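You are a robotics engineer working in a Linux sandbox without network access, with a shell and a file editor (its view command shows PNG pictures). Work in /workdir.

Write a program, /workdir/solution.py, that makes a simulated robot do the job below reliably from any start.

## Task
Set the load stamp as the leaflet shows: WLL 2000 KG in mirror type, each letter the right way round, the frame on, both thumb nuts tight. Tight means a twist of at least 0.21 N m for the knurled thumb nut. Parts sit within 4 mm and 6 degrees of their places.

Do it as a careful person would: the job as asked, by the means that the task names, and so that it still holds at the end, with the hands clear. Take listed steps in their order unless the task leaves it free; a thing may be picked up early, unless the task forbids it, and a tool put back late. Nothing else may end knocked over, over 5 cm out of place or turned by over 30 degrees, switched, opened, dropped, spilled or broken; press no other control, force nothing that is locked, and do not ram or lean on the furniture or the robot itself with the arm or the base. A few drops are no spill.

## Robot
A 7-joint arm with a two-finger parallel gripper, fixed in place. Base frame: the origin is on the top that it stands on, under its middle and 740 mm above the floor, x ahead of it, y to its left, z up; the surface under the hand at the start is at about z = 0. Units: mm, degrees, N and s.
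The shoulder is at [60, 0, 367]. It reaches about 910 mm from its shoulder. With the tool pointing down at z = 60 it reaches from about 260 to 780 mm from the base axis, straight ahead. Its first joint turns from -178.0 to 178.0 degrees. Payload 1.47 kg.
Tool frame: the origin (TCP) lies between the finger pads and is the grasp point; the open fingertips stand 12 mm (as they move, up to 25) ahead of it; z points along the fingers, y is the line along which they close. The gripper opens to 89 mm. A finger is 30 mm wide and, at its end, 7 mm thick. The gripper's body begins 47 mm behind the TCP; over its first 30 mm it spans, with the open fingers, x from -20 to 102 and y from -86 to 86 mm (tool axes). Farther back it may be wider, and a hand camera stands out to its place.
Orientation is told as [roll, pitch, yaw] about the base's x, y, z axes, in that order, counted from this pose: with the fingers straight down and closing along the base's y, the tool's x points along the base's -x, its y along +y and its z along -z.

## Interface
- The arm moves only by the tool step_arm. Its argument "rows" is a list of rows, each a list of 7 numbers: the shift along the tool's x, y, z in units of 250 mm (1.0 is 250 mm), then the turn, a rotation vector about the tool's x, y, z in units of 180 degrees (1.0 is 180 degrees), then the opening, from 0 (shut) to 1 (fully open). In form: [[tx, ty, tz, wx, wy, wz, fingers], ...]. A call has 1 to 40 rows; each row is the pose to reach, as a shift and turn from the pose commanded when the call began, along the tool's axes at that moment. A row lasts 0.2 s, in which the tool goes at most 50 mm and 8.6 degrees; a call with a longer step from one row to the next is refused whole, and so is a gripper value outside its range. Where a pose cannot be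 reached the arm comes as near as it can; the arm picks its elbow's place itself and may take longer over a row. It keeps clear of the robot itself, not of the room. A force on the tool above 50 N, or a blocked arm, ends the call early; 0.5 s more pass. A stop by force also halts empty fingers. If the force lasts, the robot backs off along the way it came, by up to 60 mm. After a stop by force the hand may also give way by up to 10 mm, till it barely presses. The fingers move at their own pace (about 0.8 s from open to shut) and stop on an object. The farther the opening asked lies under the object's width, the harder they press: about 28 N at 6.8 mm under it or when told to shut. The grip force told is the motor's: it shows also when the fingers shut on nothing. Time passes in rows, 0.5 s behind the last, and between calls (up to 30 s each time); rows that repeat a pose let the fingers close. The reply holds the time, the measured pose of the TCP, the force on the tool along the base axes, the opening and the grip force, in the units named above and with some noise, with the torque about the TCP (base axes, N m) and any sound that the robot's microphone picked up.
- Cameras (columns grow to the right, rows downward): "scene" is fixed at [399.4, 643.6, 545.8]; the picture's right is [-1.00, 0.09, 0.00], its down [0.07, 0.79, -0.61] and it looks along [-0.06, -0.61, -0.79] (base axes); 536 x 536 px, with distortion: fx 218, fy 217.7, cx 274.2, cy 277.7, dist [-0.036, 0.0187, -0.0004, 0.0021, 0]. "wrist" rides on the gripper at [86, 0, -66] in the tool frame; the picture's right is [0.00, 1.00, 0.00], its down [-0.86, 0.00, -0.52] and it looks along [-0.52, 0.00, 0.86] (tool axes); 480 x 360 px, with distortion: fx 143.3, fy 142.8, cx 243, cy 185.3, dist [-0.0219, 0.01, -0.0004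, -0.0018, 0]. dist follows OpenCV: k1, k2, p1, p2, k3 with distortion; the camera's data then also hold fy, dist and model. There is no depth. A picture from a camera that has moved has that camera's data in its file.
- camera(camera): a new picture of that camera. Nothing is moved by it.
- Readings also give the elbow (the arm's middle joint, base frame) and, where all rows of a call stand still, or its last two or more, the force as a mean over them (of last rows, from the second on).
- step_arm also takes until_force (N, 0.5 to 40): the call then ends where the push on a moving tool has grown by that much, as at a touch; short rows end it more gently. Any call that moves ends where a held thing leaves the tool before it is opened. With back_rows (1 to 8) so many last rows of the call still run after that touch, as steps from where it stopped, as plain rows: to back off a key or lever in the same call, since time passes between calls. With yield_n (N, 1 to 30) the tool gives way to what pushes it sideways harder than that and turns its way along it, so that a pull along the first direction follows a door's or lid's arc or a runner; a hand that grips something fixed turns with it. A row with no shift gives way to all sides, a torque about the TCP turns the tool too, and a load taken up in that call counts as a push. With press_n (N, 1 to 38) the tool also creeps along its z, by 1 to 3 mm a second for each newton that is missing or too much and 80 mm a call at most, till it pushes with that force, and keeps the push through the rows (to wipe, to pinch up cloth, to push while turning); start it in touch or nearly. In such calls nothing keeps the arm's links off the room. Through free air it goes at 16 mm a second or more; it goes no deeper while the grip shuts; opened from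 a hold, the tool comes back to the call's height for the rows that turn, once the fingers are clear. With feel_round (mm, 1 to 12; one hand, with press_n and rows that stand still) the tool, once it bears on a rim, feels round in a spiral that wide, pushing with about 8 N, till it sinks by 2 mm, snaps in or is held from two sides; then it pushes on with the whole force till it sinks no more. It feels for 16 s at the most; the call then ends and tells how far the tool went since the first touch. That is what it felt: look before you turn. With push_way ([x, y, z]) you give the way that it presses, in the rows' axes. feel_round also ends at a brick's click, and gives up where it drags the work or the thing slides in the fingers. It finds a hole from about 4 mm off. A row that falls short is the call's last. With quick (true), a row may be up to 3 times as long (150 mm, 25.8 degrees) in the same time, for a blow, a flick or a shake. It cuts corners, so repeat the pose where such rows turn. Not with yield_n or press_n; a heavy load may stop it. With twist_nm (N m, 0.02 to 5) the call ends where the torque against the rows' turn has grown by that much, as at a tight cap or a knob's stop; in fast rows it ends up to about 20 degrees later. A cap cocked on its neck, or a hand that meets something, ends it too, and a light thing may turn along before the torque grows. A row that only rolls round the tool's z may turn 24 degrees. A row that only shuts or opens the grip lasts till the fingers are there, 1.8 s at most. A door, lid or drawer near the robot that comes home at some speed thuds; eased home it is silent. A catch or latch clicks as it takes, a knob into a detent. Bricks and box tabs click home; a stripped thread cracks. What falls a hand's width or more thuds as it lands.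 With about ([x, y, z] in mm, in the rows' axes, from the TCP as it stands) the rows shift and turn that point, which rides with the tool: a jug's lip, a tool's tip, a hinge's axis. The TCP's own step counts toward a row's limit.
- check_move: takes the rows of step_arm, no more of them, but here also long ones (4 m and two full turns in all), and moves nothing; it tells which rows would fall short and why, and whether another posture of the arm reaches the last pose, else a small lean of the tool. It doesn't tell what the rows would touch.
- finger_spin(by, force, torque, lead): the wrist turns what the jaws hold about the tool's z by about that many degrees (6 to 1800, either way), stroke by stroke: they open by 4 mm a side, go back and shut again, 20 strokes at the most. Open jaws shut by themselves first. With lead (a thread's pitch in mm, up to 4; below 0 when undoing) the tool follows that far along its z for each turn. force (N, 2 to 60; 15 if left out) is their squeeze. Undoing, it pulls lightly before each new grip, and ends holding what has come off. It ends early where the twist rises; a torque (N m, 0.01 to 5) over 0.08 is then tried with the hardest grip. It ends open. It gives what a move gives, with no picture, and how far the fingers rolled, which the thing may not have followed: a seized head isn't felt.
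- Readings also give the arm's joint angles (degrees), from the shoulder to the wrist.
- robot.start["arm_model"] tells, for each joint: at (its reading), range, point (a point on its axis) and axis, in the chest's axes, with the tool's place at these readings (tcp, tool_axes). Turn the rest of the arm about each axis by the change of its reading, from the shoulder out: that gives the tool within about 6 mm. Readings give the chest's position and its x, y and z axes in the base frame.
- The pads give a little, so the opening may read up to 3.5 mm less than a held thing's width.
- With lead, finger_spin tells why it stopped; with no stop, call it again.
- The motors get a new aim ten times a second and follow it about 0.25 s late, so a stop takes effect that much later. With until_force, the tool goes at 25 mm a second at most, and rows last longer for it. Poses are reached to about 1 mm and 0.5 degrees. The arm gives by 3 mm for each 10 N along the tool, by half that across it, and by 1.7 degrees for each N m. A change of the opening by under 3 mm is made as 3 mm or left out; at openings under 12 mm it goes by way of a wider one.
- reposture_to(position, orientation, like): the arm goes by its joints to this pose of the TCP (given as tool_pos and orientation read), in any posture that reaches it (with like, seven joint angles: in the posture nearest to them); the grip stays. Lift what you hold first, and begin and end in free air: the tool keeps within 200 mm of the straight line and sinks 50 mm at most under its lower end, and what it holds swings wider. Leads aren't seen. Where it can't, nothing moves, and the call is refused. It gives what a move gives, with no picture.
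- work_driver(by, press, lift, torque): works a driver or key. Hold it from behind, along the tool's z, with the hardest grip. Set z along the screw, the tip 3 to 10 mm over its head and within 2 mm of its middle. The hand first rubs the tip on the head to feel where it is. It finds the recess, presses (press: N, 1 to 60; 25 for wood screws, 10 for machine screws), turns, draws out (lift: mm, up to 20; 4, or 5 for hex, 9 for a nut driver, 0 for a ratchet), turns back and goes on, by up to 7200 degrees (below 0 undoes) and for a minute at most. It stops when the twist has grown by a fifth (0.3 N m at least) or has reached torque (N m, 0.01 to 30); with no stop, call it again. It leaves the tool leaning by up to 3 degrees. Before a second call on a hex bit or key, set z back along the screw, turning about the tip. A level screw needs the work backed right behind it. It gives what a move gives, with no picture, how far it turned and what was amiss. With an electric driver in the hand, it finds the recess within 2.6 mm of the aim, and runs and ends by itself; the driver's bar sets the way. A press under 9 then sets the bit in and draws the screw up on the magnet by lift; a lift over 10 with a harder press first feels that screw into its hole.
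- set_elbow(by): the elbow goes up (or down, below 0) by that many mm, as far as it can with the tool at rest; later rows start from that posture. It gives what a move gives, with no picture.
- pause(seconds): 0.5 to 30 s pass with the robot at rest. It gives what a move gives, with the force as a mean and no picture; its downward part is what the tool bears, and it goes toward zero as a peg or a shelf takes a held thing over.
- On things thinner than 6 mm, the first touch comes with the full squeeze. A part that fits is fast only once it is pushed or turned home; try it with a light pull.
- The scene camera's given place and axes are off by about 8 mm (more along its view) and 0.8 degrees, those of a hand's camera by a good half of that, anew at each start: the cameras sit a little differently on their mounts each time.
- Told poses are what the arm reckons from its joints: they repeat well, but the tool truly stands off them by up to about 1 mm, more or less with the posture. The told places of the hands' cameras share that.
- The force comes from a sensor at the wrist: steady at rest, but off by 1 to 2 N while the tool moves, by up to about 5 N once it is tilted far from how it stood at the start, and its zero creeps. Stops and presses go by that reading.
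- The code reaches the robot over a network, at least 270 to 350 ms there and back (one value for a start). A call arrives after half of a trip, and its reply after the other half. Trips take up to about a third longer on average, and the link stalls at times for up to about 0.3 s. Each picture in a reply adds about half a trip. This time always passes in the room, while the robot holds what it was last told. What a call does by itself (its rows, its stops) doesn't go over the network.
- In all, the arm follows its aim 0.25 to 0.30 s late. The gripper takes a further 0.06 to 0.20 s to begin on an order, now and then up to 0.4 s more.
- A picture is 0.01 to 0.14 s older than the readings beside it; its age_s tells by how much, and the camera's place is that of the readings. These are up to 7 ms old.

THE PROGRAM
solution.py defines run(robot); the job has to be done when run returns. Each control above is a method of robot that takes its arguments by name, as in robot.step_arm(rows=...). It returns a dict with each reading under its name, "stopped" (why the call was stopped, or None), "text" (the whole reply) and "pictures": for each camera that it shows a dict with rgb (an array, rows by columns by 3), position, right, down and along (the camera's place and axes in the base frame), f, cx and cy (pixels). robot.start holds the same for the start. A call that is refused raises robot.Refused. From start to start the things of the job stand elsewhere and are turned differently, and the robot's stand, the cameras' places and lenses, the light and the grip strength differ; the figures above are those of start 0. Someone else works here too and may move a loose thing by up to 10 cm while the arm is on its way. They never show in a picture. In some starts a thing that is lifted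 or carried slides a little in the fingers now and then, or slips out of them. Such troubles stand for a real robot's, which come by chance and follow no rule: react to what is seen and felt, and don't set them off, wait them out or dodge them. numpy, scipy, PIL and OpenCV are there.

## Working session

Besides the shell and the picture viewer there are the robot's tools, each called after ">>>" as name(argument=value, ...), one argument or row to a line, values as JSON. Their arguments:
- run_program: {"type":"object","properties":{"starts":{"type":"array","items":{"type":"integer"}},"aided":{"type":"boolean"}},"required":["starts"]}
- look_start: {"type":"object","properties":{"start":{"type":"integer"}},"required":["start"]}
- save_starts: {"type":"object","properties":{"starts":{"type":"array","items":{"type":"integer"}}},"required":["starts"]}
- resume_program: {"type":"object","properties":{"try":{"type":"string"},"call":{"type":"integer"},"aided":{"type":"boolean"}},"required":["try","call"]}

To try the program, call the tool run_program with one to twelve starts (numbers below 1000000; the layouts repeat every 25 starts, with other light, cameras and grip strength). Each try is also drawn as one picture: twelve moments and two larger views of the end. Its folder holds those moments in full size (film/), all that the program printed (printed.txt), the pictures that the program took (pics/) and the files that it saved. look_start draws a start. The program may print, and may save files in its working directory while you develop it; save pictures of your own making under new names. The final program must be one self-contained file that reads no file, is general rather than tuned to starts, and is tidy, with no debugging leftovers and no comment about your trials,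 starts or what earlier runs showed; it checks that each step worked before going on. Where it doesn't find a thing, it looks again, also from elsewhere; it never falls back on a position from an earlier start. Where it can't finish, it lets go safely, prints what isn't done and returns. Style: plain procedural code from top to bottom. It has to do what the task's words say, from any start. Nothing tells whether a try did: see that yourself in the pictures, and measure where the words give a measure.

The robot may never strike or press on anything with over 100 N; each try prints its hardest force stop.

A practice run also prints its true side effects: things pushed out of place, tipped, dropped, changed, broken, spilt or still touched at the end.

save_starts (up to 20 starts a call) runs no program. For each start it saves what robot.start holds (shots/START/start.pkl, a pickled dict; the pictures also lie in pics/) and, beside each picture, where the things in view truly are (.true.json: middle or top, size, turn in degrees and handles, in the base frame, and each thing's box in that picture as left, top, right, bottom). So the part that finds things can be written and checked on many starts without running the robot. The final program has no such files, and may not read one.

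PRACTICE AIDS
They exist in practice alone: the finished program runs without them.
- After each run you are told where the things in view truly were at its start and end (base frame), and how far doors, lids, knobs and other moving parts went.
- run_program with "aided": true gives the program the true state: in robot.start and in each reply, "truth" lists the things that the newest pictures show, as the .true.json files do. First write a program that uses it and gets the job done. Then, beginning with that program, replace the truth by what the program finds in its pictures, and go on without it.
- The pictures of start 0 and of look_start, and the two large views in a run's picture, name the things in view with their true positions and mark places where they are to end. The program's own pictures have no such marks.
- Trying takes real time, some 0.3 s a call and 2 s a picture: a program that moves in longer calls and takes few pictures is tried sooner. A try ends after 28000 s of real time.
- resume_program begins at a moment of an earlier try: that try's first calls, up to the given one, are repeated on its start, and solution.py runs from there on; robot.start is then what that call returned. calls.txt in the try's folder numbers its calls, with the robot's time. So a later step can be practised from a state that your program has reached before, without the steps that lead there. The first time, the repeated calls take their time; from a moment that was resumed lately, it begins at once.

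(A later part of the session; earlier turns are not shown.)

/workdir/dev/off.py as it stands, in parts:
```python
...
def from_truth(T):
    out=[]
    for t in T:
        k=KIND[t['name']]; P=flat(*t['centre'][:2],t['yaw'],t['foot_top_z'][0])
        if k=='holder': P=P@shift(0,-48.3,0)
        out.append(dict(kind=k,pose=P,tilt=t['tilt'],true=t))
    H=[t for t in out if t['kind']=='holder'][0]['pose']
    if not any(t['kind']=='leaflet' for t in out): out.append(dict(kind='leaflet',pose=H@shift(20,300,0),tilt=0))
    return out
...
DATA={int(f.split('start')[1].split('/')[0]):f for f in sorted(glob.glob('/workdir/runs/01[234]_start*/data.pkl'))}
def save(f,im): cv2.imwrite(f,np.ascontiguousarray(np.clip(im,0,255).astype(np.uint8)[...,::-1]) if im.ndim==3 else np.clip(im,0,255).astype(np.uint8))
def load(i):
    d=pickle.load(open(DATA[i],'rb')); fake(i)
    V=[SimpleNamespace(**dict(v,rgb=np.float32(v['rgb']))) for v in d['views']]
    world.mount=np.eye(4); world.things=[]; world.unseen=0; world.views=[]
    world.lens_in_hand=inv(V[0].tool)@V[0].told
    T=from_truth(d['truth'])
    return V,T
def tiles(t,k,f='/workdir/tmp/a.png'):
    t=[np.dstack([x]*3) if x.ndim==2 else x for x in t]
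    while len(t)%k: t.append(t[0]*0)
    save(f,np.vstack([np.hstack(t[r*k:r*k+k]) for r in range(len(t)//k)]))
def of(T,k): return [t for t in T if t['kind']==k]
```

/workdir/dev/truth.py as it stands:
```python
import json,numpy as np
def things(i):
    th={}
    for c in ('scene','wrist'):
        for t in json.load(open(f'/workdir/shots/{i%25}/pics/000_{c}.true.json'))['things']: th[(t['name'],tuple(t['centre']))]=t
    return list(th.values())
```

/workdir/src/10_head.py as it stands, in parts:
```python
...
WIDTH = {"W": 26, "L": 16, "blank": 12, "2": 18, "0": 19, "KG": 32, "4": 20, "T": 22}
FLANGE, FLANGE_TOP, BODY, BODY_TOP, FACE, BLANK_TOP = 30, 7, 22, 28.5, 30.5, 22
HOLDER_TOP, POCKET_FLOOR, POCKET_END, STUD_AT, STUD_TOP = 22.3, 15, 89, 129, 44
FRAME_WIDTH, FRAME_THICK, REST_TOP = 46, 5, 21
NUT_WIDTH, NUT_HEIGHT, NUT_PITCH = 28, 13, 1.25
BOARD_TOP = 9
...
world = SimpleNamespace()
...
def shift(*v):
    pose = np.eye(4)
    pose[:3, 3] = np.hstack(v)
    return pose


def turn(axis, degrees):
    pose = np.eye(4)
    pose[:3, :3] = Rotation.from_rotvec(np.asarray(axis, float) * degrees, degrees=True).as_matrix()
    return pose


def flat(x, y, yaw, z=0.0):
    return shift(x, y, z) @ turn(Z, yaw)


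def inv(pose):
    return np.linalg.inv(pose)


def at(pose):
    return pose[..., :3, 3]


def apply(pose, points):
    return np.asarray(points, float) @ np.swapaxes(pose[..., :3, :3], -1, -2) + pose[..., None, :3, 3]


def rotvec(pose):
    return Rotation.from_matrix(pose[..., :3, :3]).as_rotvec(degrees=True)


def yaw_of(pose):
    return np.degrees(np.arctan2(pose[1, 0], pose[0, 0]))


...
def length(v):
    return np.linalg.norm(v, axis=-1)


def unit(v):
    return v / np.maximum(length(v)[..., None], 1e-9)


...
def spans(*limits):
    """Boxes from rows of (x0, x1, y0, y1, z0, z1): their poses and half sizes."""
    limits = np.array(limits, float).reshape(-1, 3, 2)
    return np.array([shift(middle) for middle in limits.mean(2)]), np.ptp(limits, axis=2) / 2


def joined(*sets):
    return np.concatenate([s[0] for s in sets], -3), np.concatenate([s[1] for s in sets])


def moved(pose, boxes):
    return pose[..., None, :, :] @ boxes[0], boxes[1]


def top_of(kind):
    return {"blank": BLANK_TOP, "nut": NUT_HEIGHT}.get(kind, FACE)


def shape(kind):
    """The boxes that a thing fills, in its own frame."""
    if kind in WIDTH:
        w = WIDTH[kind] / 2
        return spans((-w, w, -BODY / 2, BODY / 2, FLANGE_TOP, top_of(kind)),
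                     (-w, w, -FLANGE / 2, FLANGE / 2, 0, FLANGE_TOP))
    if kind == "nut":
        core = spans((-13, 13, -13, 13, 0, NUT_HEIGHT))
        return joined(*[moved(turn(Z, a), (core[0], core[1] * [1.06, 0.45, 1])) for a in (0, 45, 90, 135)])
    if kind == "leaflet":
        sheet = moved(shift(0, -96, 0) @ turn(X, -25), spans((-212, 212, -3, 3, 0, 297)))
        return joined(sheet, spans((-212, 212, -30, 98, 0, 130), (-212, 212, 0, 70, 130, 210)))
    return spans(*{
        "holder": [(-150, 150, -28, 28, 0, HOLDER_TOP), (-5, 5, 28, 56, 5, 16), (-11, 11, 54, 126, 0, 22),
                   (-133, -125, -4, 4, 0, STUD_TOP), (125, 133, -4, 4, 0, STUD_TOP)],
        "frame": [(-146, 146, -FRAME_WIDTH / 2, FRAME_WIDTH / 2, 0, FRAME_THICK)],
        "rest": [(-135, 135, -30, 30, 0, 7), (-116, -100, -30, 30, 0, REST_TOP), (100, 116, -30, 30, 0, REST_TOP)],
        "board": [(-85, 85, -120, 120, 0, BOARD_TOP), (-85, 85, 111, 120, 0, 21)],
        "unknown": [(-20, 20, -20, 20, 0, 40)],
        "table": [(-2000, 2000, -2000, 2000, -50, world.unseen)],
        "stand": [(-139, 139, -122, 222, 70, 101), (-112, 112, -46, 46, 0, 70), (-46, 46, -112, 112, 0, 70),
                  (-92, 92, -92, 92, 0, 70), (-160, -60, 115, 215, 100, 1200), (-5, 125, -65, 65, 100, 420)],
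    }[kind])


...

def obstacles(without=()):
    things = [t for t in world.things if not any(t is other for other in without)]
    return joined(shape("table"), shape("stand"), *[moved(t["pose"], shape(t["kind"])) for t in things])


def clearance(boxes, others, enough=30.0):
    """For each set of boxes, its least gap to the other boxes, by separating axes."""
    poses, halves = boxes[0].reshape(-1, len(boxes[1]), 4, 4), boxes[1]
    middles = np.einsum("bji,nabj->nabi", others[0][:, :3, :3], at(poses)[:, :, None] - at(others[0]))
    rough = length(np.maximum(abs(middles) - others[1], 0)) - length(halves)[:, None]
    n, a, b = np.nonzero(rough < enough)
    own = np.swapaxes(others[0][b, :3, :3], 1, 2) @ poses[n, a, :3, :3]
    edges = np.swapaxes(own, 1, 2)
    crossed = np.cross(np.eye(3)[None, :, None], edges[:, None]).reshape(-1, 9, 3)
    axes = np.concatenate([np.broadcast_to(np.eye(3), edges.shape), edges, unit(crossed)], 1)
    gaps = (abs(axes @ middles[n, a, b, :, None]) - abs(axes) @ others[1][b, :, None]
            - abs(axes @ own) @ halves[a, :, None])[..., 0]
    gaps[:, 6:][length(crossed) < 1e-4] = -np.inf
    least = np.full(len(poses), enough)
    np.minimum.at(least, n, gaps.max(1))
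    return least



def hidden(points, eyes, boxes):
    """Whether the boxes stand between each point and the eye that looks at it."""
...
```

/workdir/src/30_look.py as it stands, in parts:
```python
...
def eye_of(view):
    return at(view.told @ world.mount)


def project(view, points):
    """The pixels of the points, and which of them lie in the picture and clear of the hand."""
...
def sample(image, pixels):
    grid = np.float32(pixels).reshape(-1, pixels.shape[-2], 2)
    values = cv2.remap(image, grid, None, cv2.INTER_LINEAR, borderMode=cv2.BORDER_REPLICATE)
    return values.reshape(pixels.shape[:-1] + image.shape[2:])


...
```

View /workdir/tmp/a.png

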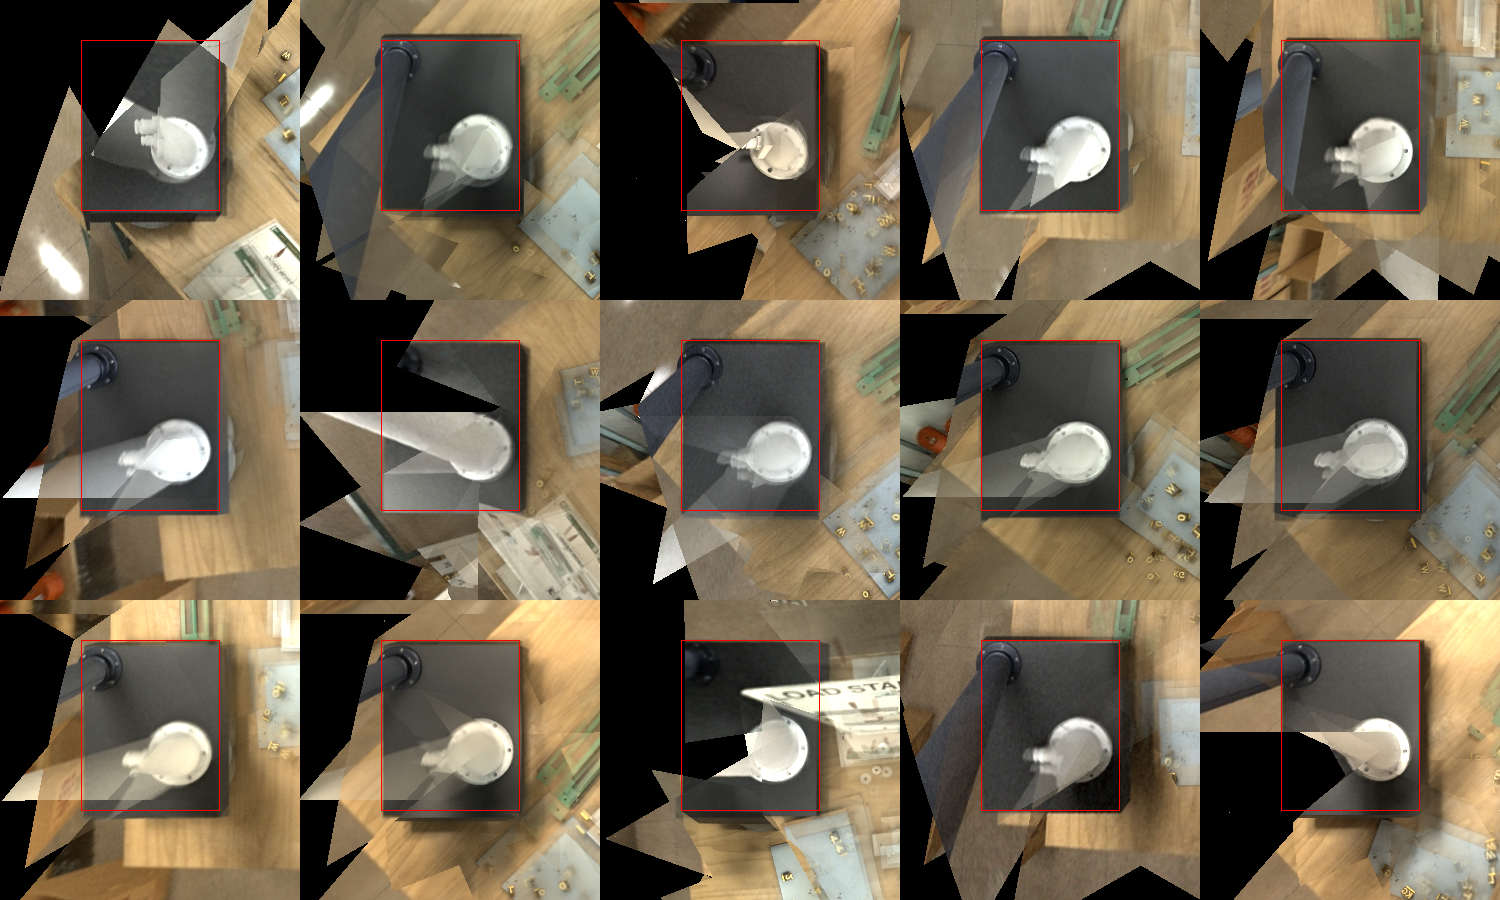

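```bash
cd /workdir && cat > src/40_large.py <<'EOF'

# ---------------------------------------------------------------- finding the large things

# Colours as log(green / red) and log(blue / red), counted from the colour of the table.
COLOURS = {"wood": (0, 0), "grey": (0.12, 0.37), "green": (0.56, 0.55), "red": (-0.38, -0.34), "paper": (0.12, 0.22)}

# What each large thing shows from above: patches (colour, weight, x0, x1, y0, y1), later ones on top.
PATCHES = {
    "frame": [("green", -1, -165, 165, -40, 40), ("green", 1.5, -146, 146, -23, 23), ("green", -1, -90, 90, -12, 12)],
    "holder": [("grey", -1, -165, 165, -45, 45), ("grey", 1, -149, 149, -27, 27), ("red", 6, -8, 8, 60, 122)],
    "board": [("grey", -1, -103, 103, -138, 130), ("grey", 0.4, -85, 85, -120, 111)],
    "leaflet": [("paper", -1, -235, 235, -121, -76), ("paper", 1, -210, 210, -96, -70)],
}


def chroma(rgb):
    logs = np.log(rgb + 4)
    return logs[..., 1:] - logs[..., :1]


def mosaic(views, pose, half, cell):
    """The views laid onto the plane of a pose: its points, their colours and which of them were seen."""
    ticks = np.arange(-half, half + 1, cell, dtype=float)
    points = apply(pose, np.dstack([*np.meshgrid(ticks, ticks), np.zeros((len(ticks),) * 2)]))
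    total, weights = 0, 1e-12
    for view in views:
        pixels, seen = project(view, points)
        weight = seen * (abs(unit(points - eye_of(view))[..., 2]) ** 3 * 300 / eye_of(view)[2]) ** 3
        total, weights = total + sample(view.rgb, pixels) * weight[..., None], weights + weight
    return points, np.float32(total / weights[..., None]), weights > 1e-4


def likeness(rgb, colour):
    """How nearly each pixel has the colour, from 0 (like the table or unlike) to 1."""
    tint, wanted = chroma(rgb) - world.wood, np.array(COLOURS[colour])
    part = np.clip(tint @ wanted / (wanted @ wanted), 0, 1.5)
    return np.clip(2 * part - 0.5, 0, 1) * np.clip(2 - length(tint - part[..., None] * wanted) / 0.09, 0, 1)


def match_patches(kind, views, around, half, height, yaws=range(0, 360, 3), cell=4):
    """The pose at which the thing's patches fit the views best, and the share of a perfect fit."""
    points, rgb, seen = mosaic(views, shift(around[:2], height), half + 260, cell)
    maps = {colour: np.float32(likeness(rgb, colour) * seen) for colour, *_ in PATCHES[kind]}
    ticks = np.arange(-260, 261, cell)
    best = (-np.inf, None)
    for yaw in yaws:
        x, y = np.moveaxis(np.dstack(np.meshgrid(ticks, ticks)) @ turn(Z, yaw)[:2, :2], -1, 0)
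        kernels = {colour: np.zeros(x.shape, np.float32) for colour in maps}
        for colour, weight, x0, x1, y0, y1 in PATCHES[kind]:
            kernels[colour][(x > x0) & (x < x1) & (y > y0) & (y < y1)] = weight
        fit = sum(cv2.matchTemplate(maps[colour], kernels[colour], cv2.TM_CCORR) for colour in maps)
        share = fit.max() / sum(kernel.clip(0).sum() for kernel in kernels.values())
        if share > best[0]:
            place = points[tuple(np.add(np.unravel_index(fit.argmax(), fit.shape), len(ticks) // 2))]
            best = (share, flat(*place[:2], yaw))
    return best[1], best[0]

EOF
cat > tmp/m3.py <<'EOF'
exec(open('dev/off.py').read())
def err(P,T,k):
    e=min([inv(t['pose'])@P for t in of(T,k)],key=lambda e:length(at(e)[:2])); return np.r_[at(e)[:2],yaw_of(e)].round()
for i in DATA:
    V,T=load(i); t0=time.time()
    hi=[v for v in V if v.tag=='high']; mid=[v for v in V if v.tag in('high','mid')]
    c=np.mean([eye_of(v) for v in hi],0)
    _,rgb,seen=mosaic(hi,shift(c[:2],0),400,8); ch=chroma(rgb)[seen]; world.wood=np.median(ch[ch[:,1]<np.median(ch[:,1])+0.05],0)
    H,s=match_patches('holder',hi,c,500,22); F,f=match_patches('frame',hi,at(H),400,26,range(0,180,3))
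    y=round(yaw_of(H))
    L,l=match_patches('leaflet',mid,at(H@shift(0,300,0)),160,0,range(y-16,y+17,2))
    B=[match_patches('board',mid,at(H@shift(u,0,0)),160,9,range(y-45,y+46,2)) for u in(-300,300)]
    print(i,world.wood,err(H,T,'holder'),round(s,2),err(F,T,'frame'),round(f,2),err(L,T,'leaflet'),round(l,2),*[(err(b,T,'board'),float(round(s,2))) for b,s in B],round(time.time()-t0,1))
EOF
python3 tmp/m3.py | sed 's/array//g'
```

```text
16 [-0.12 -0.37] [4. 5. 0.] 0.92 [5. 9. 0.] 0.8 [1. 5. 0.] 0.91 (([5., 3., 1.]), 0.9100000262260437) (([ 3.,  6., -1.]), 0.8600000143051147) 0.8
102 [-0.14 -0.47] [-9. -9.  1.] 0.88 [ -9.  -5. 179.] 0.77 [-7.  3. -1.] 0.8 (([-9.,  0., -2.]), 0.8100000023841858) (([ 7.,  4., -1.]), 0.8100000023841858) 0.8
105 [-0.22 -0.61] [ 3. -2. -1.] 0.77 [   7.    2. -179.] 0.6 [ 3. -3. -1.] 0.89 (([-1.,  1.,  1.]), 0.7400000095367432) (([ 6., -3.,  1.]), 0.7699999809265137) 0.8
106 [-0.14 -0.43] [-6. -6. -0.] 0.85 [ -6.  -5. 179.] 0.73 [-8. -1. -0.] 0.92 (([-5.,  1.,  1.]), 0.8299999833106995) (([-8.,  1., -1.]), 0.7799999713897705) 0.8
121 [-0.19 -0.54] [-2. -2. -1.] 0.84 [   1.   -1. -179.] 0.71 [-1. -3. -0.] 0.92 (([4., 0., 0.]), 0.8600000143051147) (([-2., -2.,  0.]), 0.8700000047683716) 0.7
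104 [-0.16 -0.46] [-4. -6. -0.] 0.87 [ -2.  -2. 178.] 0.75 [-10.  -4.  -0.] 0.92 (([-3., -3., -0.]), 0.8799999952316284) (([-4., -4., -0.]), 0.8500000238418579) 0.8
107 [-0.17 -0.48] [ 7. -1.  1.] 0.85 [ 4.  4. -2.] 0.74 [ 7. -5.  1.] 0.91 (([7., 0., 0.]), 0.8399999737739563) (([ 2., -2.,  0.]), 0.8899999856948853) 0.7
109 [-0.16 -0.43] [ 0.  1. -0.] 0.87 [  -1.    4. -179.] 0.78 [ 2. -2. -0.] 0.91 (([ 6.,  2., -1.]), 0.8600000143051147) (([-2., -2.,  0.]), 0.8199999928474426) 0.7
110 [-0.16 -0.51] [ 4. -3. -0.] 0.89 [   4.    2. -178.] 0.76 [ 8. -3.  0.] 0.92 (([ 2., -3.,  1.]), 0.8899999856948853) (([-1., -0., -0.]), 0.800000011920929) 0.7
111 [-0.17 -0.49] [-5. -0. -2.] 0.85 [ -5.  -1. 180.] 0.76 [-7.  1. -2.] 0.89 (([-4.,  1.,  1.]), 0.8100000023841858) (([-0., -2., -2.]), 0.7799999713897705) 0.7
113 [-0.19 -0.57] [ 4. -4. -2.] 0.74 [   3.    5. -178.] 0.51 [ 5. -7.  0.] 0.93 (([ 6., -3., -1.]), 0.8700000047683716) (([ 2., -5., -2.]), 0.8299999833106995) 0.7
115 [-0.22 -0.63] [ 6. -1.  1.] 0.84 [   1.    2. -178.] 0.76 [ 6. -7.  1.] 0.91 (([ 5., -4., -0.]), 0.8799999952316284) (([ 2., -2., -0.]), 0.8700000047683716) 0.7
117 [-0.16 -0.48] [ 0. -6. -0.] 0.87 [-2. -2. -1.] 0.81 [-3. -5. -0.] 0.9 (([-3., -1., -1.]), 0.8700000047683716) (([ 3., -8.,  0.]), 0.8199999928474426) 0.8
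120 [-0.18 -0.5 ] [-3.  0.  1.] 0.87 [  -2.   -1. -179.] 0.76 [-6.  1.  0.] 0.94 (([-6., -2.,  2.]), 0.7900000214576721) (([-5.,  2., -2.]), 0.8399999737739563) 0.7
122 [-0.2  -0.56] [ 1. -0.  1.] 0.88 [ -0.  -1. 180.] 0.77 [ 2.  0. -1.] 0.92 (([-1.,  0.,  1.]), 0.8700000047683716) (([-2., -1., -1.]), 0.8199999928474426) 0.7
123 [-0.19 -0.54] [2. 3. 2.] 0.84 [  -4.    3. -179.] 0.74 [ 0.  4. -0.] 0.93 (([-3.,  4., -1.]), 0.7900000214576721) (([-3.,  5.,  0.]), 0.75) 0.8
124 [-0.18 -0.52] [ 2. -0.  1.] 0.91 [   2.    1. -179.] 0.74 [ 2. -3. -1.] 0.89 (([ 6., -4.,  1.]), 0.8999999761581421) (([-1., -1.,  0.]), 0.8899999856948853) 0.7
```

```bash
cd /workdir && cat > src/45_edges.py <<'EOF'

# ---------------------------------------------------------------- fitting edges

def oblong(half_x, half_y, z):
    return [(-half_x, -half_y, z), (half_x, -half_y, z), (half_x, half_y, z), (-half_x, half_y, z), (-half_x, -half_y, z)]


def circle(x, radius, z):
    return [(x + radius * np.cos(a), radius * np.sin(a), z) for a in np.linspace(0, 2 * np.pi, 17)]


def dotted(lines, spacing):
    """Evenly spread points along the lines, and for each the stretch of line that it stands for."""
    points, ways = [], []
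    for line in lines:
        for a, b in zip(np.array(line[:-1], float), np.array(line[1:], float)):
            count = max(1, round(length(b - a) / spacing))
            points += [a + (b - a) * (k + 0.5) / count for k in range(count)]
            ways += [(b - a) / count] * count
    return np.array(points), np.array(ways)


def outline(kind):
    """The edges of a thing. Those round a coloured top face run anticlockwise."""
    if kind == "frame":
        holes = [circle(x, 4.45, FRAME_THICK)[::-1] for x in (-STUD_AT, STUD_AT)]
        return dotted([oblong(146, FRAME_WIDTH / 2, FRAME_THICK), oblong(89.75, 11.85, FRAME_THICK)[::-1], *holes], 5)
    if kind == "holder":
        return dotted([oblong(149.2, 27, HOLDER_TOP)], 5)
    if kind == "board":
        return dotted([[(-85, 105, BOARD_TOP), (-85, -120, BOARD_TOP), (85, -120, BOARD_TOP), (85, 105, BOARD_TOP)]], 6)


def find_edges(view, thing, reach, others):
    """Seeks the thing's edges within reach pixels: which were found, their pixels and their normals."""
    points, ways = outline(thing["kind"])
    points, ways = apply(thing["pose"], points), unit(ways) @ thing["pose"][:3, :3].T
    colour, sight = TOP_COLOUR.get(thing["kind"]), eye_of(view) - points
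    pixels, seen = project(view, points)
    seen &= ~hidden(points, eye_of(view), others) & (length(sight) < 400) & (unit(sight)[:, 2] > 0.4)
    if colour and reach < 4:
        seen &= (np.cross(ways, thing["pose"][:3, 2]) * sight).sum(1) < 0
    if not seen.any():
        return np.zeros(0, int), pixels[:0], pixels[:0]
    which, pixels = np.flatnonzero(seen), pixels[seen]
    along = unit(project(view, points[seen] + 0.2 * ways[seen])[0] - pixels)
    normals, steps = along[:, ::-1] * [-1, 1], np.arange(-reach - 3, reach + 3.1, 0.25)
    across = pixels[:, None] + steps[:, None] * normals[:, None]
    profile = np.mean([sample(view.rgb, across + k * along[:, None]) for k in (-1, 0, 1)], 0)
    if colour and reach >= 4:
        slope = 4 * gaussian_filter1d(chroma(profile) @ unit(np.array(COLOURS[colour])), 4, axis=1, order=1)
    else:
        slope = 4 * gaussian_filter1d(profile, 3, axis=1, order=1) / (gaussian_filter1d(profile, 12, axis=1) + 10)
        slope = length(slope - 0.6 * slope.mean(2, keepdims=True))
    peaks = (slope >= np.roll(slope, 1, 1)) & (slope > np.roll(slope, -1, 1)) & (abs(steps) <= reach)
    best, rows = (slope * peaks * np.exp(-0.5 * (steps / reach) ** 2)).argmax(1), np.arange(len(which))
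    before, top, after = (slope[rows, best + k] for k in (-1, 0, 1))
    offset = steps[best] + 0.125 * (before - after) / np.minimum(before - 2 * top + after, -1e-9)
    good = peaks[rows, best] & (top > 0.025)
    return which[good], (pixels + offset[:, None] * normals)[good], normals[good]


def nudged(pose, change, axes):
    """The pose, shifted along and turned about the given axes through its own origin."""
    pivot = shift(at(pose)) @ axes
    return pivot @ shift(change[:3]) @ turn(change[3:], 1) @ inv(pivot) @ pose


def fit_edges(things, views, reaches, give=(9, 9, 0, 0, 0, 5), axes=np.eye(4), calibrate=False):
    """Moves the things, and the camera's mount if asked, onto their edges; tells how many edges agree."""
    models = [outline(thing["kind"])[0] for thing in things]
    gives = np.array([*[give] * len(things), np.multiply([8, 8, 12, 1, 1, 1], calibrate)], float)
    for reach in reaches:
        others, poses, mount = obstacles(things, 0), [thing["pose"] for thing in things], world.mount
        found = [(view, k, *find_edges(view, thing, reach, others)) for view in views for k, thing in enumerate(things)]

        def misses(amounts):
            changes = np.zeros(gives.shape)
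            changes[gives > 0] = amounts * gives[gives > 0]
            world.mount = mount @ nudged(np.eye(4), changes[-1], np.eye(4))
            for thing, pose, change in zip(things, poses, changes):
                thing["pose"] = nudged(pose, change, axes)
            points = [apply(thing["pose"], model) for thing, model in zip(things, models)]
            return np.hstack([*[((project(view, points[k][which])[0] - pixels) * normals).sum(1)
                                for view, k, which, pixels, normals in found], 0.5 * amounts])

        free = int((gives > 0).sum())
        result = least_squares(misses, np.zeros(free), loss="cauchy", f_scale=max(0.35, reach / 6), max_nfev=15)
        left = misses(result.x)[:-free]
    world.left=left
    return int((abs(left) < 0.7).sum())

EOF
python3 - <<'EOF'
s=open('/workdir/src/10_head.py').read()
s=s.replace('(-2000, 2000, -2000, 2000, -50, world.unseen)','(-2000, 2000, -2000, 2000, -500, 0)')
s=s.replace('''def obstacles(without=()):
    things = [t for t in world.things if not any(t is other for other in without)]
    return joined(shape("table"), shape("stand"), *''','''def obstacles(without=(), floor=None):
    """The boxes of everything known. The table counts as high as anything on it that may be unseen."""
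    things = [t for t in world.things if not any(t is other for other in without)]
    table = moved(shift(0, 0, world.unseen if floor is None else floor), shape("table"))
    return joined(table, shape("stand"), *''')
s=s.replace('    return least\n\n\n\ndef hidden','    return least\n\n\ndef hidden')
open('/workdir/src/10_head.py','w').write(s)
s=open('/workdir/src/40_large.py').read()
s=s.replace('''
# What each large''','''TOP_COLOUR = {"frame": "green", "holder": "grey", "board": "grey"}

# What each large''')
open('/workdir/src/40_large.py','w').write(s)
EOF
cat >> dev/off.py <<'EOF'
def err(P,T,k):
    e=min([inv(t['pose'])@P for t in of(T,k)],key=lambda e:length(at(e)[:2])); return np.r_[at(e)[:2],(yaw_of(e)+90)%180-90].round(1)
def big(i):
    V,T=load(i)
    hi=[v for v in V if v.tag=='high']; mid=[v for v in V if v.tag in('high','mid')]
    c=np.mean([eye_of(v) for v in hi],0)
    _,rgb,seen=mosaic(hi,shift(c[:2],0),400,8); ch=chroma(rgb)[seen]; world.wood=np.median(ch[ch[:,1]<np.median(ch[:,1])+0.05],0)
    H,s=match_patches('holder',hi,c,500,22); F,f=match_patches('frame',hi,at(H),400,26,range(0,180,3))
    y=round(yaw_of(H))
    L,l=match_patches('leaflet',mid,at(H@shift(0,300,0)),160,0,range(y-16,y+17,2))
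    B=[match_patches('board',mid,at(H@shift(u,0,0)),160,9,range(y-45,y+46,2))[0] for u in(-300,300)]
    world.things=[dict(kind='holder',pose=H),dict(kind='frame',pose=shift(0,0,21)@F),dict(kind='leaflet',pose=L)]+[dict(kind='board',pose=b) for b in B]
    return V,T
EOF
cat > tmp/m4.py <<'EOF'
exec(open('dev/off.py').read())
for i in DATA:
    V,T=big(i); t0=time.time()
    cal=[v for v in V if v.tag=='cal']; W=world.things
    n=fit_edges(W[:2],cal,(14,10,6,4,2,1.5),calibrate=True); m=np.r_[at(world.mount),rotvec(world.mount)]; r=np.median(abs(world.left)); N=len(world.left)
    a=(err(W[0]['pose'],T,'holder'),err(W[1]['pose'],T,'frame')); t1=time.time()-t0
    keep=world.mount,[t['pose'] for t in W]
    fit_edges(W[3:],[v for v in V if v.tag=='ras'],(8,4,2)); b=[err(t['pose'],T,'board') for t in W[3:]]
    W.append(dict(kind='rest',pose=shift(0,0,-21)@W[1]['pose']))
    pickle.dump(dict(mount=world.mount,things=W,wood=world.wood),open(f'tmp/cal{i}.pkl','wb'))
    fit_edges(W[:2],[v for v in V if v.tag not in('cal','high','mid')],(2,1.5),calibrate=True); d=inv(keep[0])@world.mount
    print(i,n,N,round(r,2),m.round(1),*a,*b,'other views',np.r_[at(d),rotvec(d)].round(1),round(t1,1))
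EOF
python3 tmp/m4.py
```

```text
16 237 311 0.25 [ 0.   3.8 -5.4 -0.5  1.6 -3.9] [22.   2.2  5.5] [10.5 14.   4.3] [ 8.3 -0.3  8. ] [-0.8 16.1 -0. ] other views [ 1.9  2.8  3.   0.4 -0.6 -0. ] 0.9
102 227 319 0.35 [-13.1 -14.1  -3.   -3.    1.    2.4] [-2.8 -4.9 -2.4] [-4.8 -3.5 -2. ] [-18.6   0.5  -2.7] [9.4 2.8 4.3] other views [-1.1 -0.1  1.5 -0.2  0.4  0.5] 0.9
105 172 276 0.43 [ 3.4  3.8  5.2  1.9 -0.1 -1.5] [22.6 -2.5 -2.4] [ 5.2 10.   1.6] [7.4 7.2 2.2] [ 6.7  2.  -0.7] other views [-1.2 -2.6  0.9 -0.6  0.5 -0.2] 1.0
106 312 351 0.12 [-1.4 -4.4 -0.8 -1.7 -1.1  3.7] [-0.9 -7.4 -4. ] [  3.9 -11.3  -4.1] [-14.5  -0.1 -43.1] [-19.8   2.9  -2.2] other views [ 1.   2.7 -0.2  1.  -0.7  0. ] 0.8
121 186 256 0.34 [-8.2  1.5 -6.8 -0.6  2.  -0.3] [  1.9 -15.   -2.1] [ 15.1 -12.    0.7] [ 6.1  3.8 -2.9] [-15.   -8.6  -0.5] other views [ 5.4  1.2  0.7  0.6 -1.2 -0.1] 0.7
104 188 228 0.2 [-0.3 -3.2  0.9 -0.8  0.3  0.3] [-5.5 -6.1  0.7] [ -0.8 -10.7  -0.3] [23.5 -0.   0.8] [ -5.6   4.3 -11.7] other views [ 1.1  0.7  0.3  0.4 -0.2 -0.1] 0.8
107 291 349 0.13 [ -3.3 -12.8 -12.8  -1.4  -3.    5.5] [ 20.7 -21.   -6.3] [-2.   9.3 -6.8] [-6.6  4.9  4.2] [  3.3 -10.6   6.9] other views [ 0.6  1.3  2.2  0.4  0.1 -0.1] 0.8
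109 404 565 0.28 [ 2.  -2.8 -2.9 -0.2 -0.3 -0.8] [14.7 -1.4  0.4] [ 5.2 12.1  0.6] [-7.1  8.6  4.1] [-15.4 -12.5   3.4] other views [-0.8 -0.5  3.   0.5  0.2  0.4] 0.8
110 140 240 0.54 [ 0.5 -1.1  7.8  3.6 -0.1  0.4] [-5.5 -2.5  2.2] [4.7 9.4 2.6] [ 14.3 -23.3  13.4] [4.8 0.9 3.3] other views [-2.2 -2.  -0.4 -0.7  0.2  0.1] 0.8
111 282 337 0.24 [-9.4 -9.5  5.9  0.5  0.2 -1. ] [-18.   -9.3   0.6] [-4.1  3.1  0.7] [ 0.2 -1.2 10.6] [  6.5 -10.2   0.7] other views [-1.2 -0.6  1.4  0.4  0.3  0.3] 0.8
113 316 470 0.31 [ 3.2  1.5 -7.7  0.5 -0.5  0.5] [24.  -3.4 -3.1] [ 0.7 10.4  0.2] [13.2 -9.8 -8.1] [ 1.4 -0.2 -0.8] other views [-1.5 -2.   2.7 -0.5  0.5 -0.3] 0.9
115 268 322 0.22 [ 3.3 -0.9 -5.3  0.3 -0.1  0.1] [ 22.3 -11.9  -0.1] [ 12.8 -11.3   0.4] [-18.  -10.3  18.5] [-14.5   6.9   1.5] other views [-0.5  0.8  0.1 -0.1  0.3  0. ] 0.9
117 216 267 0.24 [-20.7  -5.7   5.   -1.4   2.7   0.7] [-20.9  -8.    0.2] [-0.3 -0.9  0.5] [ -5.  -28.6 -20. ] [-16.3  -5.6  -4.5] other views [ 1.2  1.4  1.2  0.4  0.2 -0.3] 0.9
120 304 438 0.34 [-9.3  0.5  2.3 -1.2  3.2 -2.4] [ 4.  -6.8  4.1] [ -2.  -12.4   3.9] [-11.5 -18.2   6.9] [-10.6   4.4  -2.8] other views [ 1.6  1.2  1.7  0.5 -0.2 -0.3] 0.8
122 243 329 0.23 [-15.8   0.7   9.7   2.6   5.   -1.1] [-1.9 -0.9  4. ] [14.6 -5.   3.9] [11.2  8.9 -1.2] [-1.3 -4.8  0.4] other views [ 0.4 -1.6  1.2 -0.2 -0.1 -0.9] 0.9
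123 311 365 0.17 [ 1.7 -4.2  5.2 -0.3 -1.   0.6] [-17.7  -1.6  -0.2] [ 9.5 11.2 -0.5] [-11.2  15.5   1.1] [  7.9 -14.1  11.3] other views [-1.5 -1.5  2.  -0.4  0.9 -0.1] 0.8
124 255 383 0.46 [-13.    5.5  -0.1   3.    2.9   3.6] [27.5  3.  -0.3] [ 7.5 11.  -0.9] [ 3.6 -3.3  1.5] [-3.6  4.3 -0.9] other views [ 1.1 -0.3 -0.4 -0.6 -0.   0. ] 0.8
```

```bash
cd /workdir && sed -i 's/along\[:, ::-1\] \* \[-1, 1\]/along[:, ::-1] * [1, -1]/' src/45_edges.py && python3 tmp/m4.py
```

```text
16 765 775 0.17 [-4.1 -2.2 -2.6  0.3 -0.3  0. ] [-0.5 -0.7 -0.1] [-0.3  0.7 -0.1] [0.4 0.5 0.2] [-0.2  0.6 -0.2] other views [ 0.3  0.1 -0.3 -0.  -0.  -0. ] 0.6
102 837 874 0.16 [-4.3  5.   3.8 -0.3 -0.5 -0.2] [-0.  -1.4  0.2] [-0.9  0.2 -0.2] [-2.3 -0.3  0.5] [ 0.9 -0.  -0.2] other views [-1.  -0.5 -0.3 -0.2  0.3  0.1] 0.7
105 760 769 0.18 [-2.  -1.4  7.7 -0.2 -0.2  0.4] [-0.2  0.  -0.4] [0.5 0.3 0.2] [-0.4  1.4  0.2] [1.8 1.8 0.2] other views [-0.5  0.2  0.1  0.   0.1  0. ] 0.6
106 687 699 0.14 [-0.7  2.2  2.7 -0.4 -0.1 -0.2] [-0.9 -0.3 -0.2] [-0.2  0.4 -0.4] [-2.   0.7  0.2] [-1.3  1.8 -0.2] other views [-0.4 -0.5 -0.7 -0.2  0.1  0.1] 0.6
121 799 831 0.15 [ 1.3  1.8 -5.8  0.  -0.2 -0.2] [-0.  -0.3 -0.1] [ 0.   0.2 -0.5] [-0.6  0.4  0.4] [ 0.1 -0.3 -0.1] other views [-1.  -0.3 -0.4 -0.2  0.3  0.1] 0.6
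104 807 840 0.18 [ 0.8 -2.5  1.8 -0.4  0.   0. ] [-0.6 -1.   0.4] [-0.7  0.9 -0.3] [-2.9 -0.6  0.3] [-2.   0.8 -0.2] other views [ 0.2 -0.5 -0.9 -0.2  0.   0.1] 0.6
107 726 747 0.14 [ 0.3 -1.8 -6.2 -0.1 -0.3 -0.4] [-0.5 -1.6  0.1] [-0.9 -1.  -0.4] [ 0.4 -0.4  0.3] [-0.4 -0.4 -0.2] other views [-1.1  0.5 -0.9  0.1  0.2  0. ] 0.7
109 780 806 0.12 [ 2.5 -3.4  0.5  0.3 -0.3 -0.4] [ 0.6 -1.   0.1] [2.1 0.4 0.2] [ 0.  -0.3  0. ] [ 0.  -0.5  0.3] other views [-1.1  0.1 -0.4 -0.   0.3  0. ] 0.7
110 670 705 0.09 [ 3.4 -0.7  2.   0.2 -0.5  0.5] [ 0.9 -1.  -0.1] [1.6 0.5 0.2] [0.2 1.2 0. ] [ 1.  -0.2 -0.1] other views [-1.2  0.3 -0.  -0.   0.3 -0. ] 0.7
111 744 791 0.15 [-1.3 -0.6 11.5  0.1  0.1 -0. ] [-0.6  0.8 -0.5] [-0.2  0.9 -0.1] [-1.4  2.3 -0.6] [ 0.2  2.1 -0.6] other views [-0.1 -0.  -0.2 -0.1 -0.   0. ] 0.6
113 767 831 0.21 [ 3.8 -0.5 -4.4  0.2 -0.3  0.1] [-0.4 -2.  -0.2] [ 0.4 -1.1  0.6] [-3.5  0.  -0.2] [-0.6 -0.7 -0.4] other views [-1.2  0.2 -0.7 -0.2  0.3  0.2] 0.7
115 843 886 0.24 [ 2.9 -1.  -4.8  0.2 -0.   0. ] [-0.3 -0.6  0.3] [-1.1  0.4  0.5] [-1.3  0.2 -0. ] [1.3 1.9 0.4] other views [-0.9 -0.4 -0.3 -0.1  0.2  0.1] 0.6
117 680 691 0.15 [-0.6  2.4  7.8  0.1 -0.1 -0.4] [ 0.1 -1.4 -0.1] [ 0.  -0.2  0.3] [ 0.3  0.1 -0.5] [-0.4  0.4  0.4] other views [-0.1  0.5  0.1  0.2  0.1  0. ] 0.7
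120 753 791 0.15 [-1.3 -2.3  1.4 -0.8 -0.2 -0.2] [-1.5 -1.5 -0.1] [ 0.4 -0.4  0.3] [-0.7 -0.1 -0.5] [-0.5  2.1  0.3] other views [ 0.1  0.5 -0.4  0.1  0.   0. ] 0.8
122 800 825 0.16 [ 1.4  1.   2.2  0.1 -0.3 -0.1] [-0.7 -1.  -0.5] [0.1 0.5 0.1] [-1.4  0.4 -0. ] [-0.1  1.2  0.4] other views [-0.2 -0.1 -0.4 -0.   0.   0.1] 0.7
123 708 726 0.11 [ 1.2 -5.6  7.8 -0.7 -0.4  0.4] [-0.6 -1.2  0.1] [ 1.  -0.4  0. ] [-0.2 -0.5 -0.4] [-1.5  1.2 -0.2] other views [-1.3  0.3 -0.6  0.1  0.3  0.2] 0.6
124 782 808 0.16 [ 0.1  2.8 -8.  -0.  -0.4  0.3] [ 0.8 -1.1  0.4] [ 0.4  0.  -0.1] [ 1.7  0.4 -0.4] [-0.4  0.6  0.3] other views [-0.3  0.2 -0.3  0.   0.1 -0.1] 0.6
```

```bash
cd /workdir && sed -i 's/shift(0,-48.3,0)/shift(0,-49.4,0)/' dev/off.py dev/aid.py && python3 - <<'EOF'
s=open('/workdir/src/45_edges.py').read()
s=s.replace('''

def find_edges''','''
    if kind == "nut":
        return dotted([circle(0, 14, NUT_HEIGHT), circle(0, 4, NUT_HEIGHT), circle(0, 14, 0)], 3)
    w, top = WIDTH[kind] / 2, min(top_of(kind), BODY_TOP)
    side = np.array([(-FLANGE / 2, 0), (FLANGE / 2, 0), (FLANGE / 2, FLANGE_TOP), (BODY / 2, FLANGE_TOP), (BODY / 2, top),
                     (-BODY / 2, top), (-BODY / 2, FLANGE_TOP), (-FLANGE / 2, FLANGE_TOP), (-FLANGE / 2, 0)])
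    lines = [[(x, y, z) for y, z in [*side, ]] for x in (-w, w)] + [[(-w, y, z), (w, y, z)] for y, z in side[:-1]]
    lines += [[(x, -BODY / 2, FLANGE_TOP), (x, BODY / 2, FLANGE_TOP)] for x in (-w, w)]
    return dotted(lines, 3)


def find_edges''')
s=s.replace('''    seen &= ~hidden(points, eye_of(view), others) & (length(sight) < 400) & (unit(sight)[:, 2] > 0.4)
''','''    own = others if colour else joined(others, moved(thing["pose"], solid(thing["kind"])))
    seen &= ~hidden(points, eye_of(view), own) & (length(sight) < 400) & (unit(sight)[:, 2] > 0.4)
''')
s=s.replace('''def find_edges''','''def solid(kind):
    """The boxes by which a block or nut hides its own edges."""
    if kind == "nut":
        return shape(kind)
    w, top = WIDTH[kind] / 2, min(top_of(kind), BODY_TOP)
    return spans((-w, w, -BODY / 2, BODY / 2, 0, top), (-w, w, -FLANGE / 2, FLANGE / 2, 0, FLANGE_TOP))


def find_edges''')
open('/workdir/src/45_edges.py','w').write(s)
EOF
cat >> dev/off.py <<'EOF'
def ready(i):
    V,T=load(i); c=pickle.load(open(f'/workdir/tmp/cal{i}.pkl','rb')); world.mount,world.things,world.wood=c['mount'],c['things'],c['wood']
    for t in T: t['views']=[v for v in V if v.tag==('close',t.get('true',{}).get('name'),tuple(t.get('true',{}).get('centre',())))]
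    return V,T
EOF
cat > tmp/m4.py <<'EOF'
exec(open('dev/off.py').read())
for i in DATA:
    V,T=big(i); W=world.things
    fit_edges(W[:2],[v for v in V if v.tag=='cal'],(14,10,6,4,2),calibrate=True)
    fit_edges(W[:2],[v for v in V if v.tag in('cal','ras')],(2,1.5),calibrate=True)
    fit_edges(W[3:],[v for v in V if v.tag=='ras'],(8,4,2))
    W.append(dict(kind='rest',pose=shift(0,0,-21)@W[1]['pose']))
    pickle.dump(dict(mount=world.mount,things=W,wood=world.wood),open(f'tmp/cal{i}.pkl','wb'))
EOF
python3 tmp/m4.py
cat > tmp/m5.py <<'EOF'
exec(open('dev/off.py').read())
A={};E=[]
for i in DATA:
    V,T=ready(i)
    for t in T:
        if t['kind'] in WIDTH and t['tilt']==0 and len(t['views'])>1:
            b=dict(kind=t['kind'],pose=t['pose'].copy()); n=fit_edges([b],t['views'],(2.5,1.5))
            e=inv(t['pose'])@b['pose']; E.append([*(at(b['pose'])-at(t['pose']))[:2],yaw_of(e),n/len(world.left),np.median(abs(world.left))])
            g=np.stack(np.meshgrid(np.arange(-20,20,.1)+.05,np.arange(15,-15,-.1)-.05,[top_of(t['kind'])]),-1)[:,:,0]
            for v in t['views']:
                px,ok=project(v,apply(b['pose'],g))
                if ok.all():
                    a=cv2.remap(v.rgb,np.float32(px),None,cv2.INTER_CUBIC); A.setdefault(t['kind'],[]).append(a/np.percentile(a[50:250,120:280],95)*230)
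E=np.array(E); print(E.mean(0),E.std(0),abs(E).max(0))
out=[]
for k in A:
    im=np.ascontiguousarray(np.mean(A[k],0)); np.save(f'tmp/g_{k}.npy',im)
    for x in range(0,400,20):
        for y in range(10,300,20): cv2.circle(im,(x,y),2 if (x-200)%100==0 and (y-150)%100==0 else 1,(255,0,0) if x==200 or y==150 else (0,0,255),-1)
    out.append(im)
tiles(out,3)
EOF
python3 tmp/m5.py
```

```text
[-0.03 -0.1  -0.23  0.67  0.47] [0.5  0.49 0.69 0.07 0.08] [1.5  1.49 2.31 0.87 0.68]
```

View /workdir/tmp/a.png

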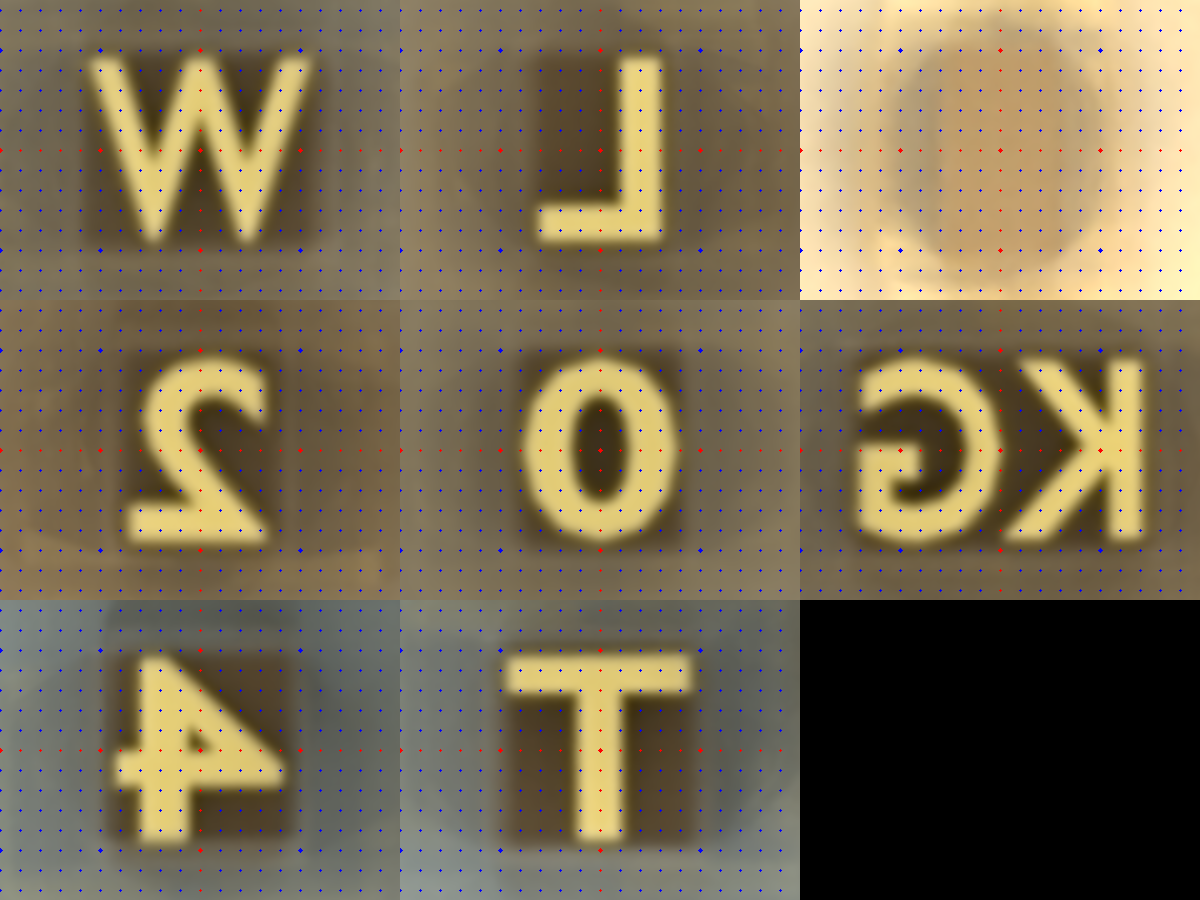

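```bash
cd /workdir && python3 - <<'EOF'
import numpy as np,cv2
for k in ['W','L','2','0','KG','4','T']:
    a=np.load(f'tmp/g_{k}.npy')[...,1]; m=(a>135).astype(np.uint8); m[:45]=0;m[255:]=0;m[:,:45]=0;m[:,355:]=0
    cs,h=cv2.findContours(m,cv2.RETR_CCOMP,cv2.CHAIN_APPROX_NONE)
    print(k,[[(round((x+.5)/10-20,1),round(15-(y+.5)/10,1)) for x,y in cv2.approxPolyDP(c,6,True)[:,0].tolist()] for c in cs if len(c)>30])
EOF
```

```text
W [[(-10.6, 9.1), (-10.8, 7.5), (-5.3, -8.6), (-3.8, -8.4), (0.1, 2.3), (3.9, -8.4), (5.2, -8.9), (10.9, 8.8), (7.9, 8.6), (4.6, -0.1), (1.4, 8.8), (-0.9, 9.1), (-4.8, -0.2), (-7.8, 8.3)]]
L [[(5.6, 9.2), (2.1, 8.7), (2.1, -5.1), (-5.8, -5.8), (-5.7, -9.1), (6.1, -8.6)]]
2 [[(5.4, 7.8), (0.6, 9.1), (-2.1, 8.4), (-4.4, 6.7), (-5.6, 3.7), (-5.2, 0.9), (-1.1, -5.1), (-6.8, -5.8), (-6.8, -8.9), (6.4, -8.9), (6.1, -7.4), (0.8, -1.4), (-1.4, 2.3), (-0.9, 4.4), (1.2, 5.4), (5.9, 3.2), (6.4, 6.2)]]
0 [[(-0.6, 9.1), (-4.1, 7.8), (-6.2, 5.3), (-7.6, -0.8), (-6.7, -4.4), (-3.1, -8.1), (0.6, -8.9), (3.9, -7.9), (6.2, -5.2), (7.6, 0.6), (6.8, 4.6), (3.4, 8.2)], [(-0.4, 5.4), (1.9, 4.6), (2.9, 1.2), (2.6, -3.1), (0.6, -5.2), (-1.8, -4.4), (-2.9, -0.4), (-2.6, 3.2)]]
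KG [[(13.8, 8.8), (11.1, 8.7), (10.4, 3.3), (5.9, 8.7), (2.4, 8.8), (8.1, 0.2), (0.9, -8.8), (4.8, -8.6), (10.4, -2.6), (11.1, -8.4), (14.1, -8.4)], [(-9.3, 9.1), (-13.4, 7.5), (-13.7, 4.4), (-8.9, 5.6), (-5.6, 4.8), (-3.6, 2.2), (-3.6, -2.4), (-6.2, -5.1), (-10.1, -5.4), (-10.8, -3.4), (-8.3, -2.6), (-8.2, -0.1), (-13.6, 0.3), (-14.2, -6.4), (-12.8, -8.1), (-7.8, -9.1), (-3.8, -7.9), (-1.8, -5.8), (0.1, 0.3), (-1.2, 4.9), (-3.6, 7.7)]]
4 [[(-5.2, 9.2), (-6.1, 7.8), (-5.9, 0.7), (-8.2, -0.4), (-8.4, -2.9), (-5.9, -4.2), (-5.8, -9.1), (-2.6, -9.4), (-1.2, -8.6), (-0.9, -3.8), (7.4, -3.4), (8.1, -1.9), (-3.1, 8.9)], [(-0.8, 1.8), (0.4, -0.1), (-1.1, 0.2)]]
T [[(-15.4, -8.4), (-15.4, -10.4), (-11.4, -10.4)], [(-8.8, 9.2), (-9.2, 5.9), (-2.2, 5.2), (-2.2, -8.4), (-1.4, -9.2), (1.8, -9.1), (2.1, 5.1), (8.6, 5.9), (8.9, 9.1)]]
```

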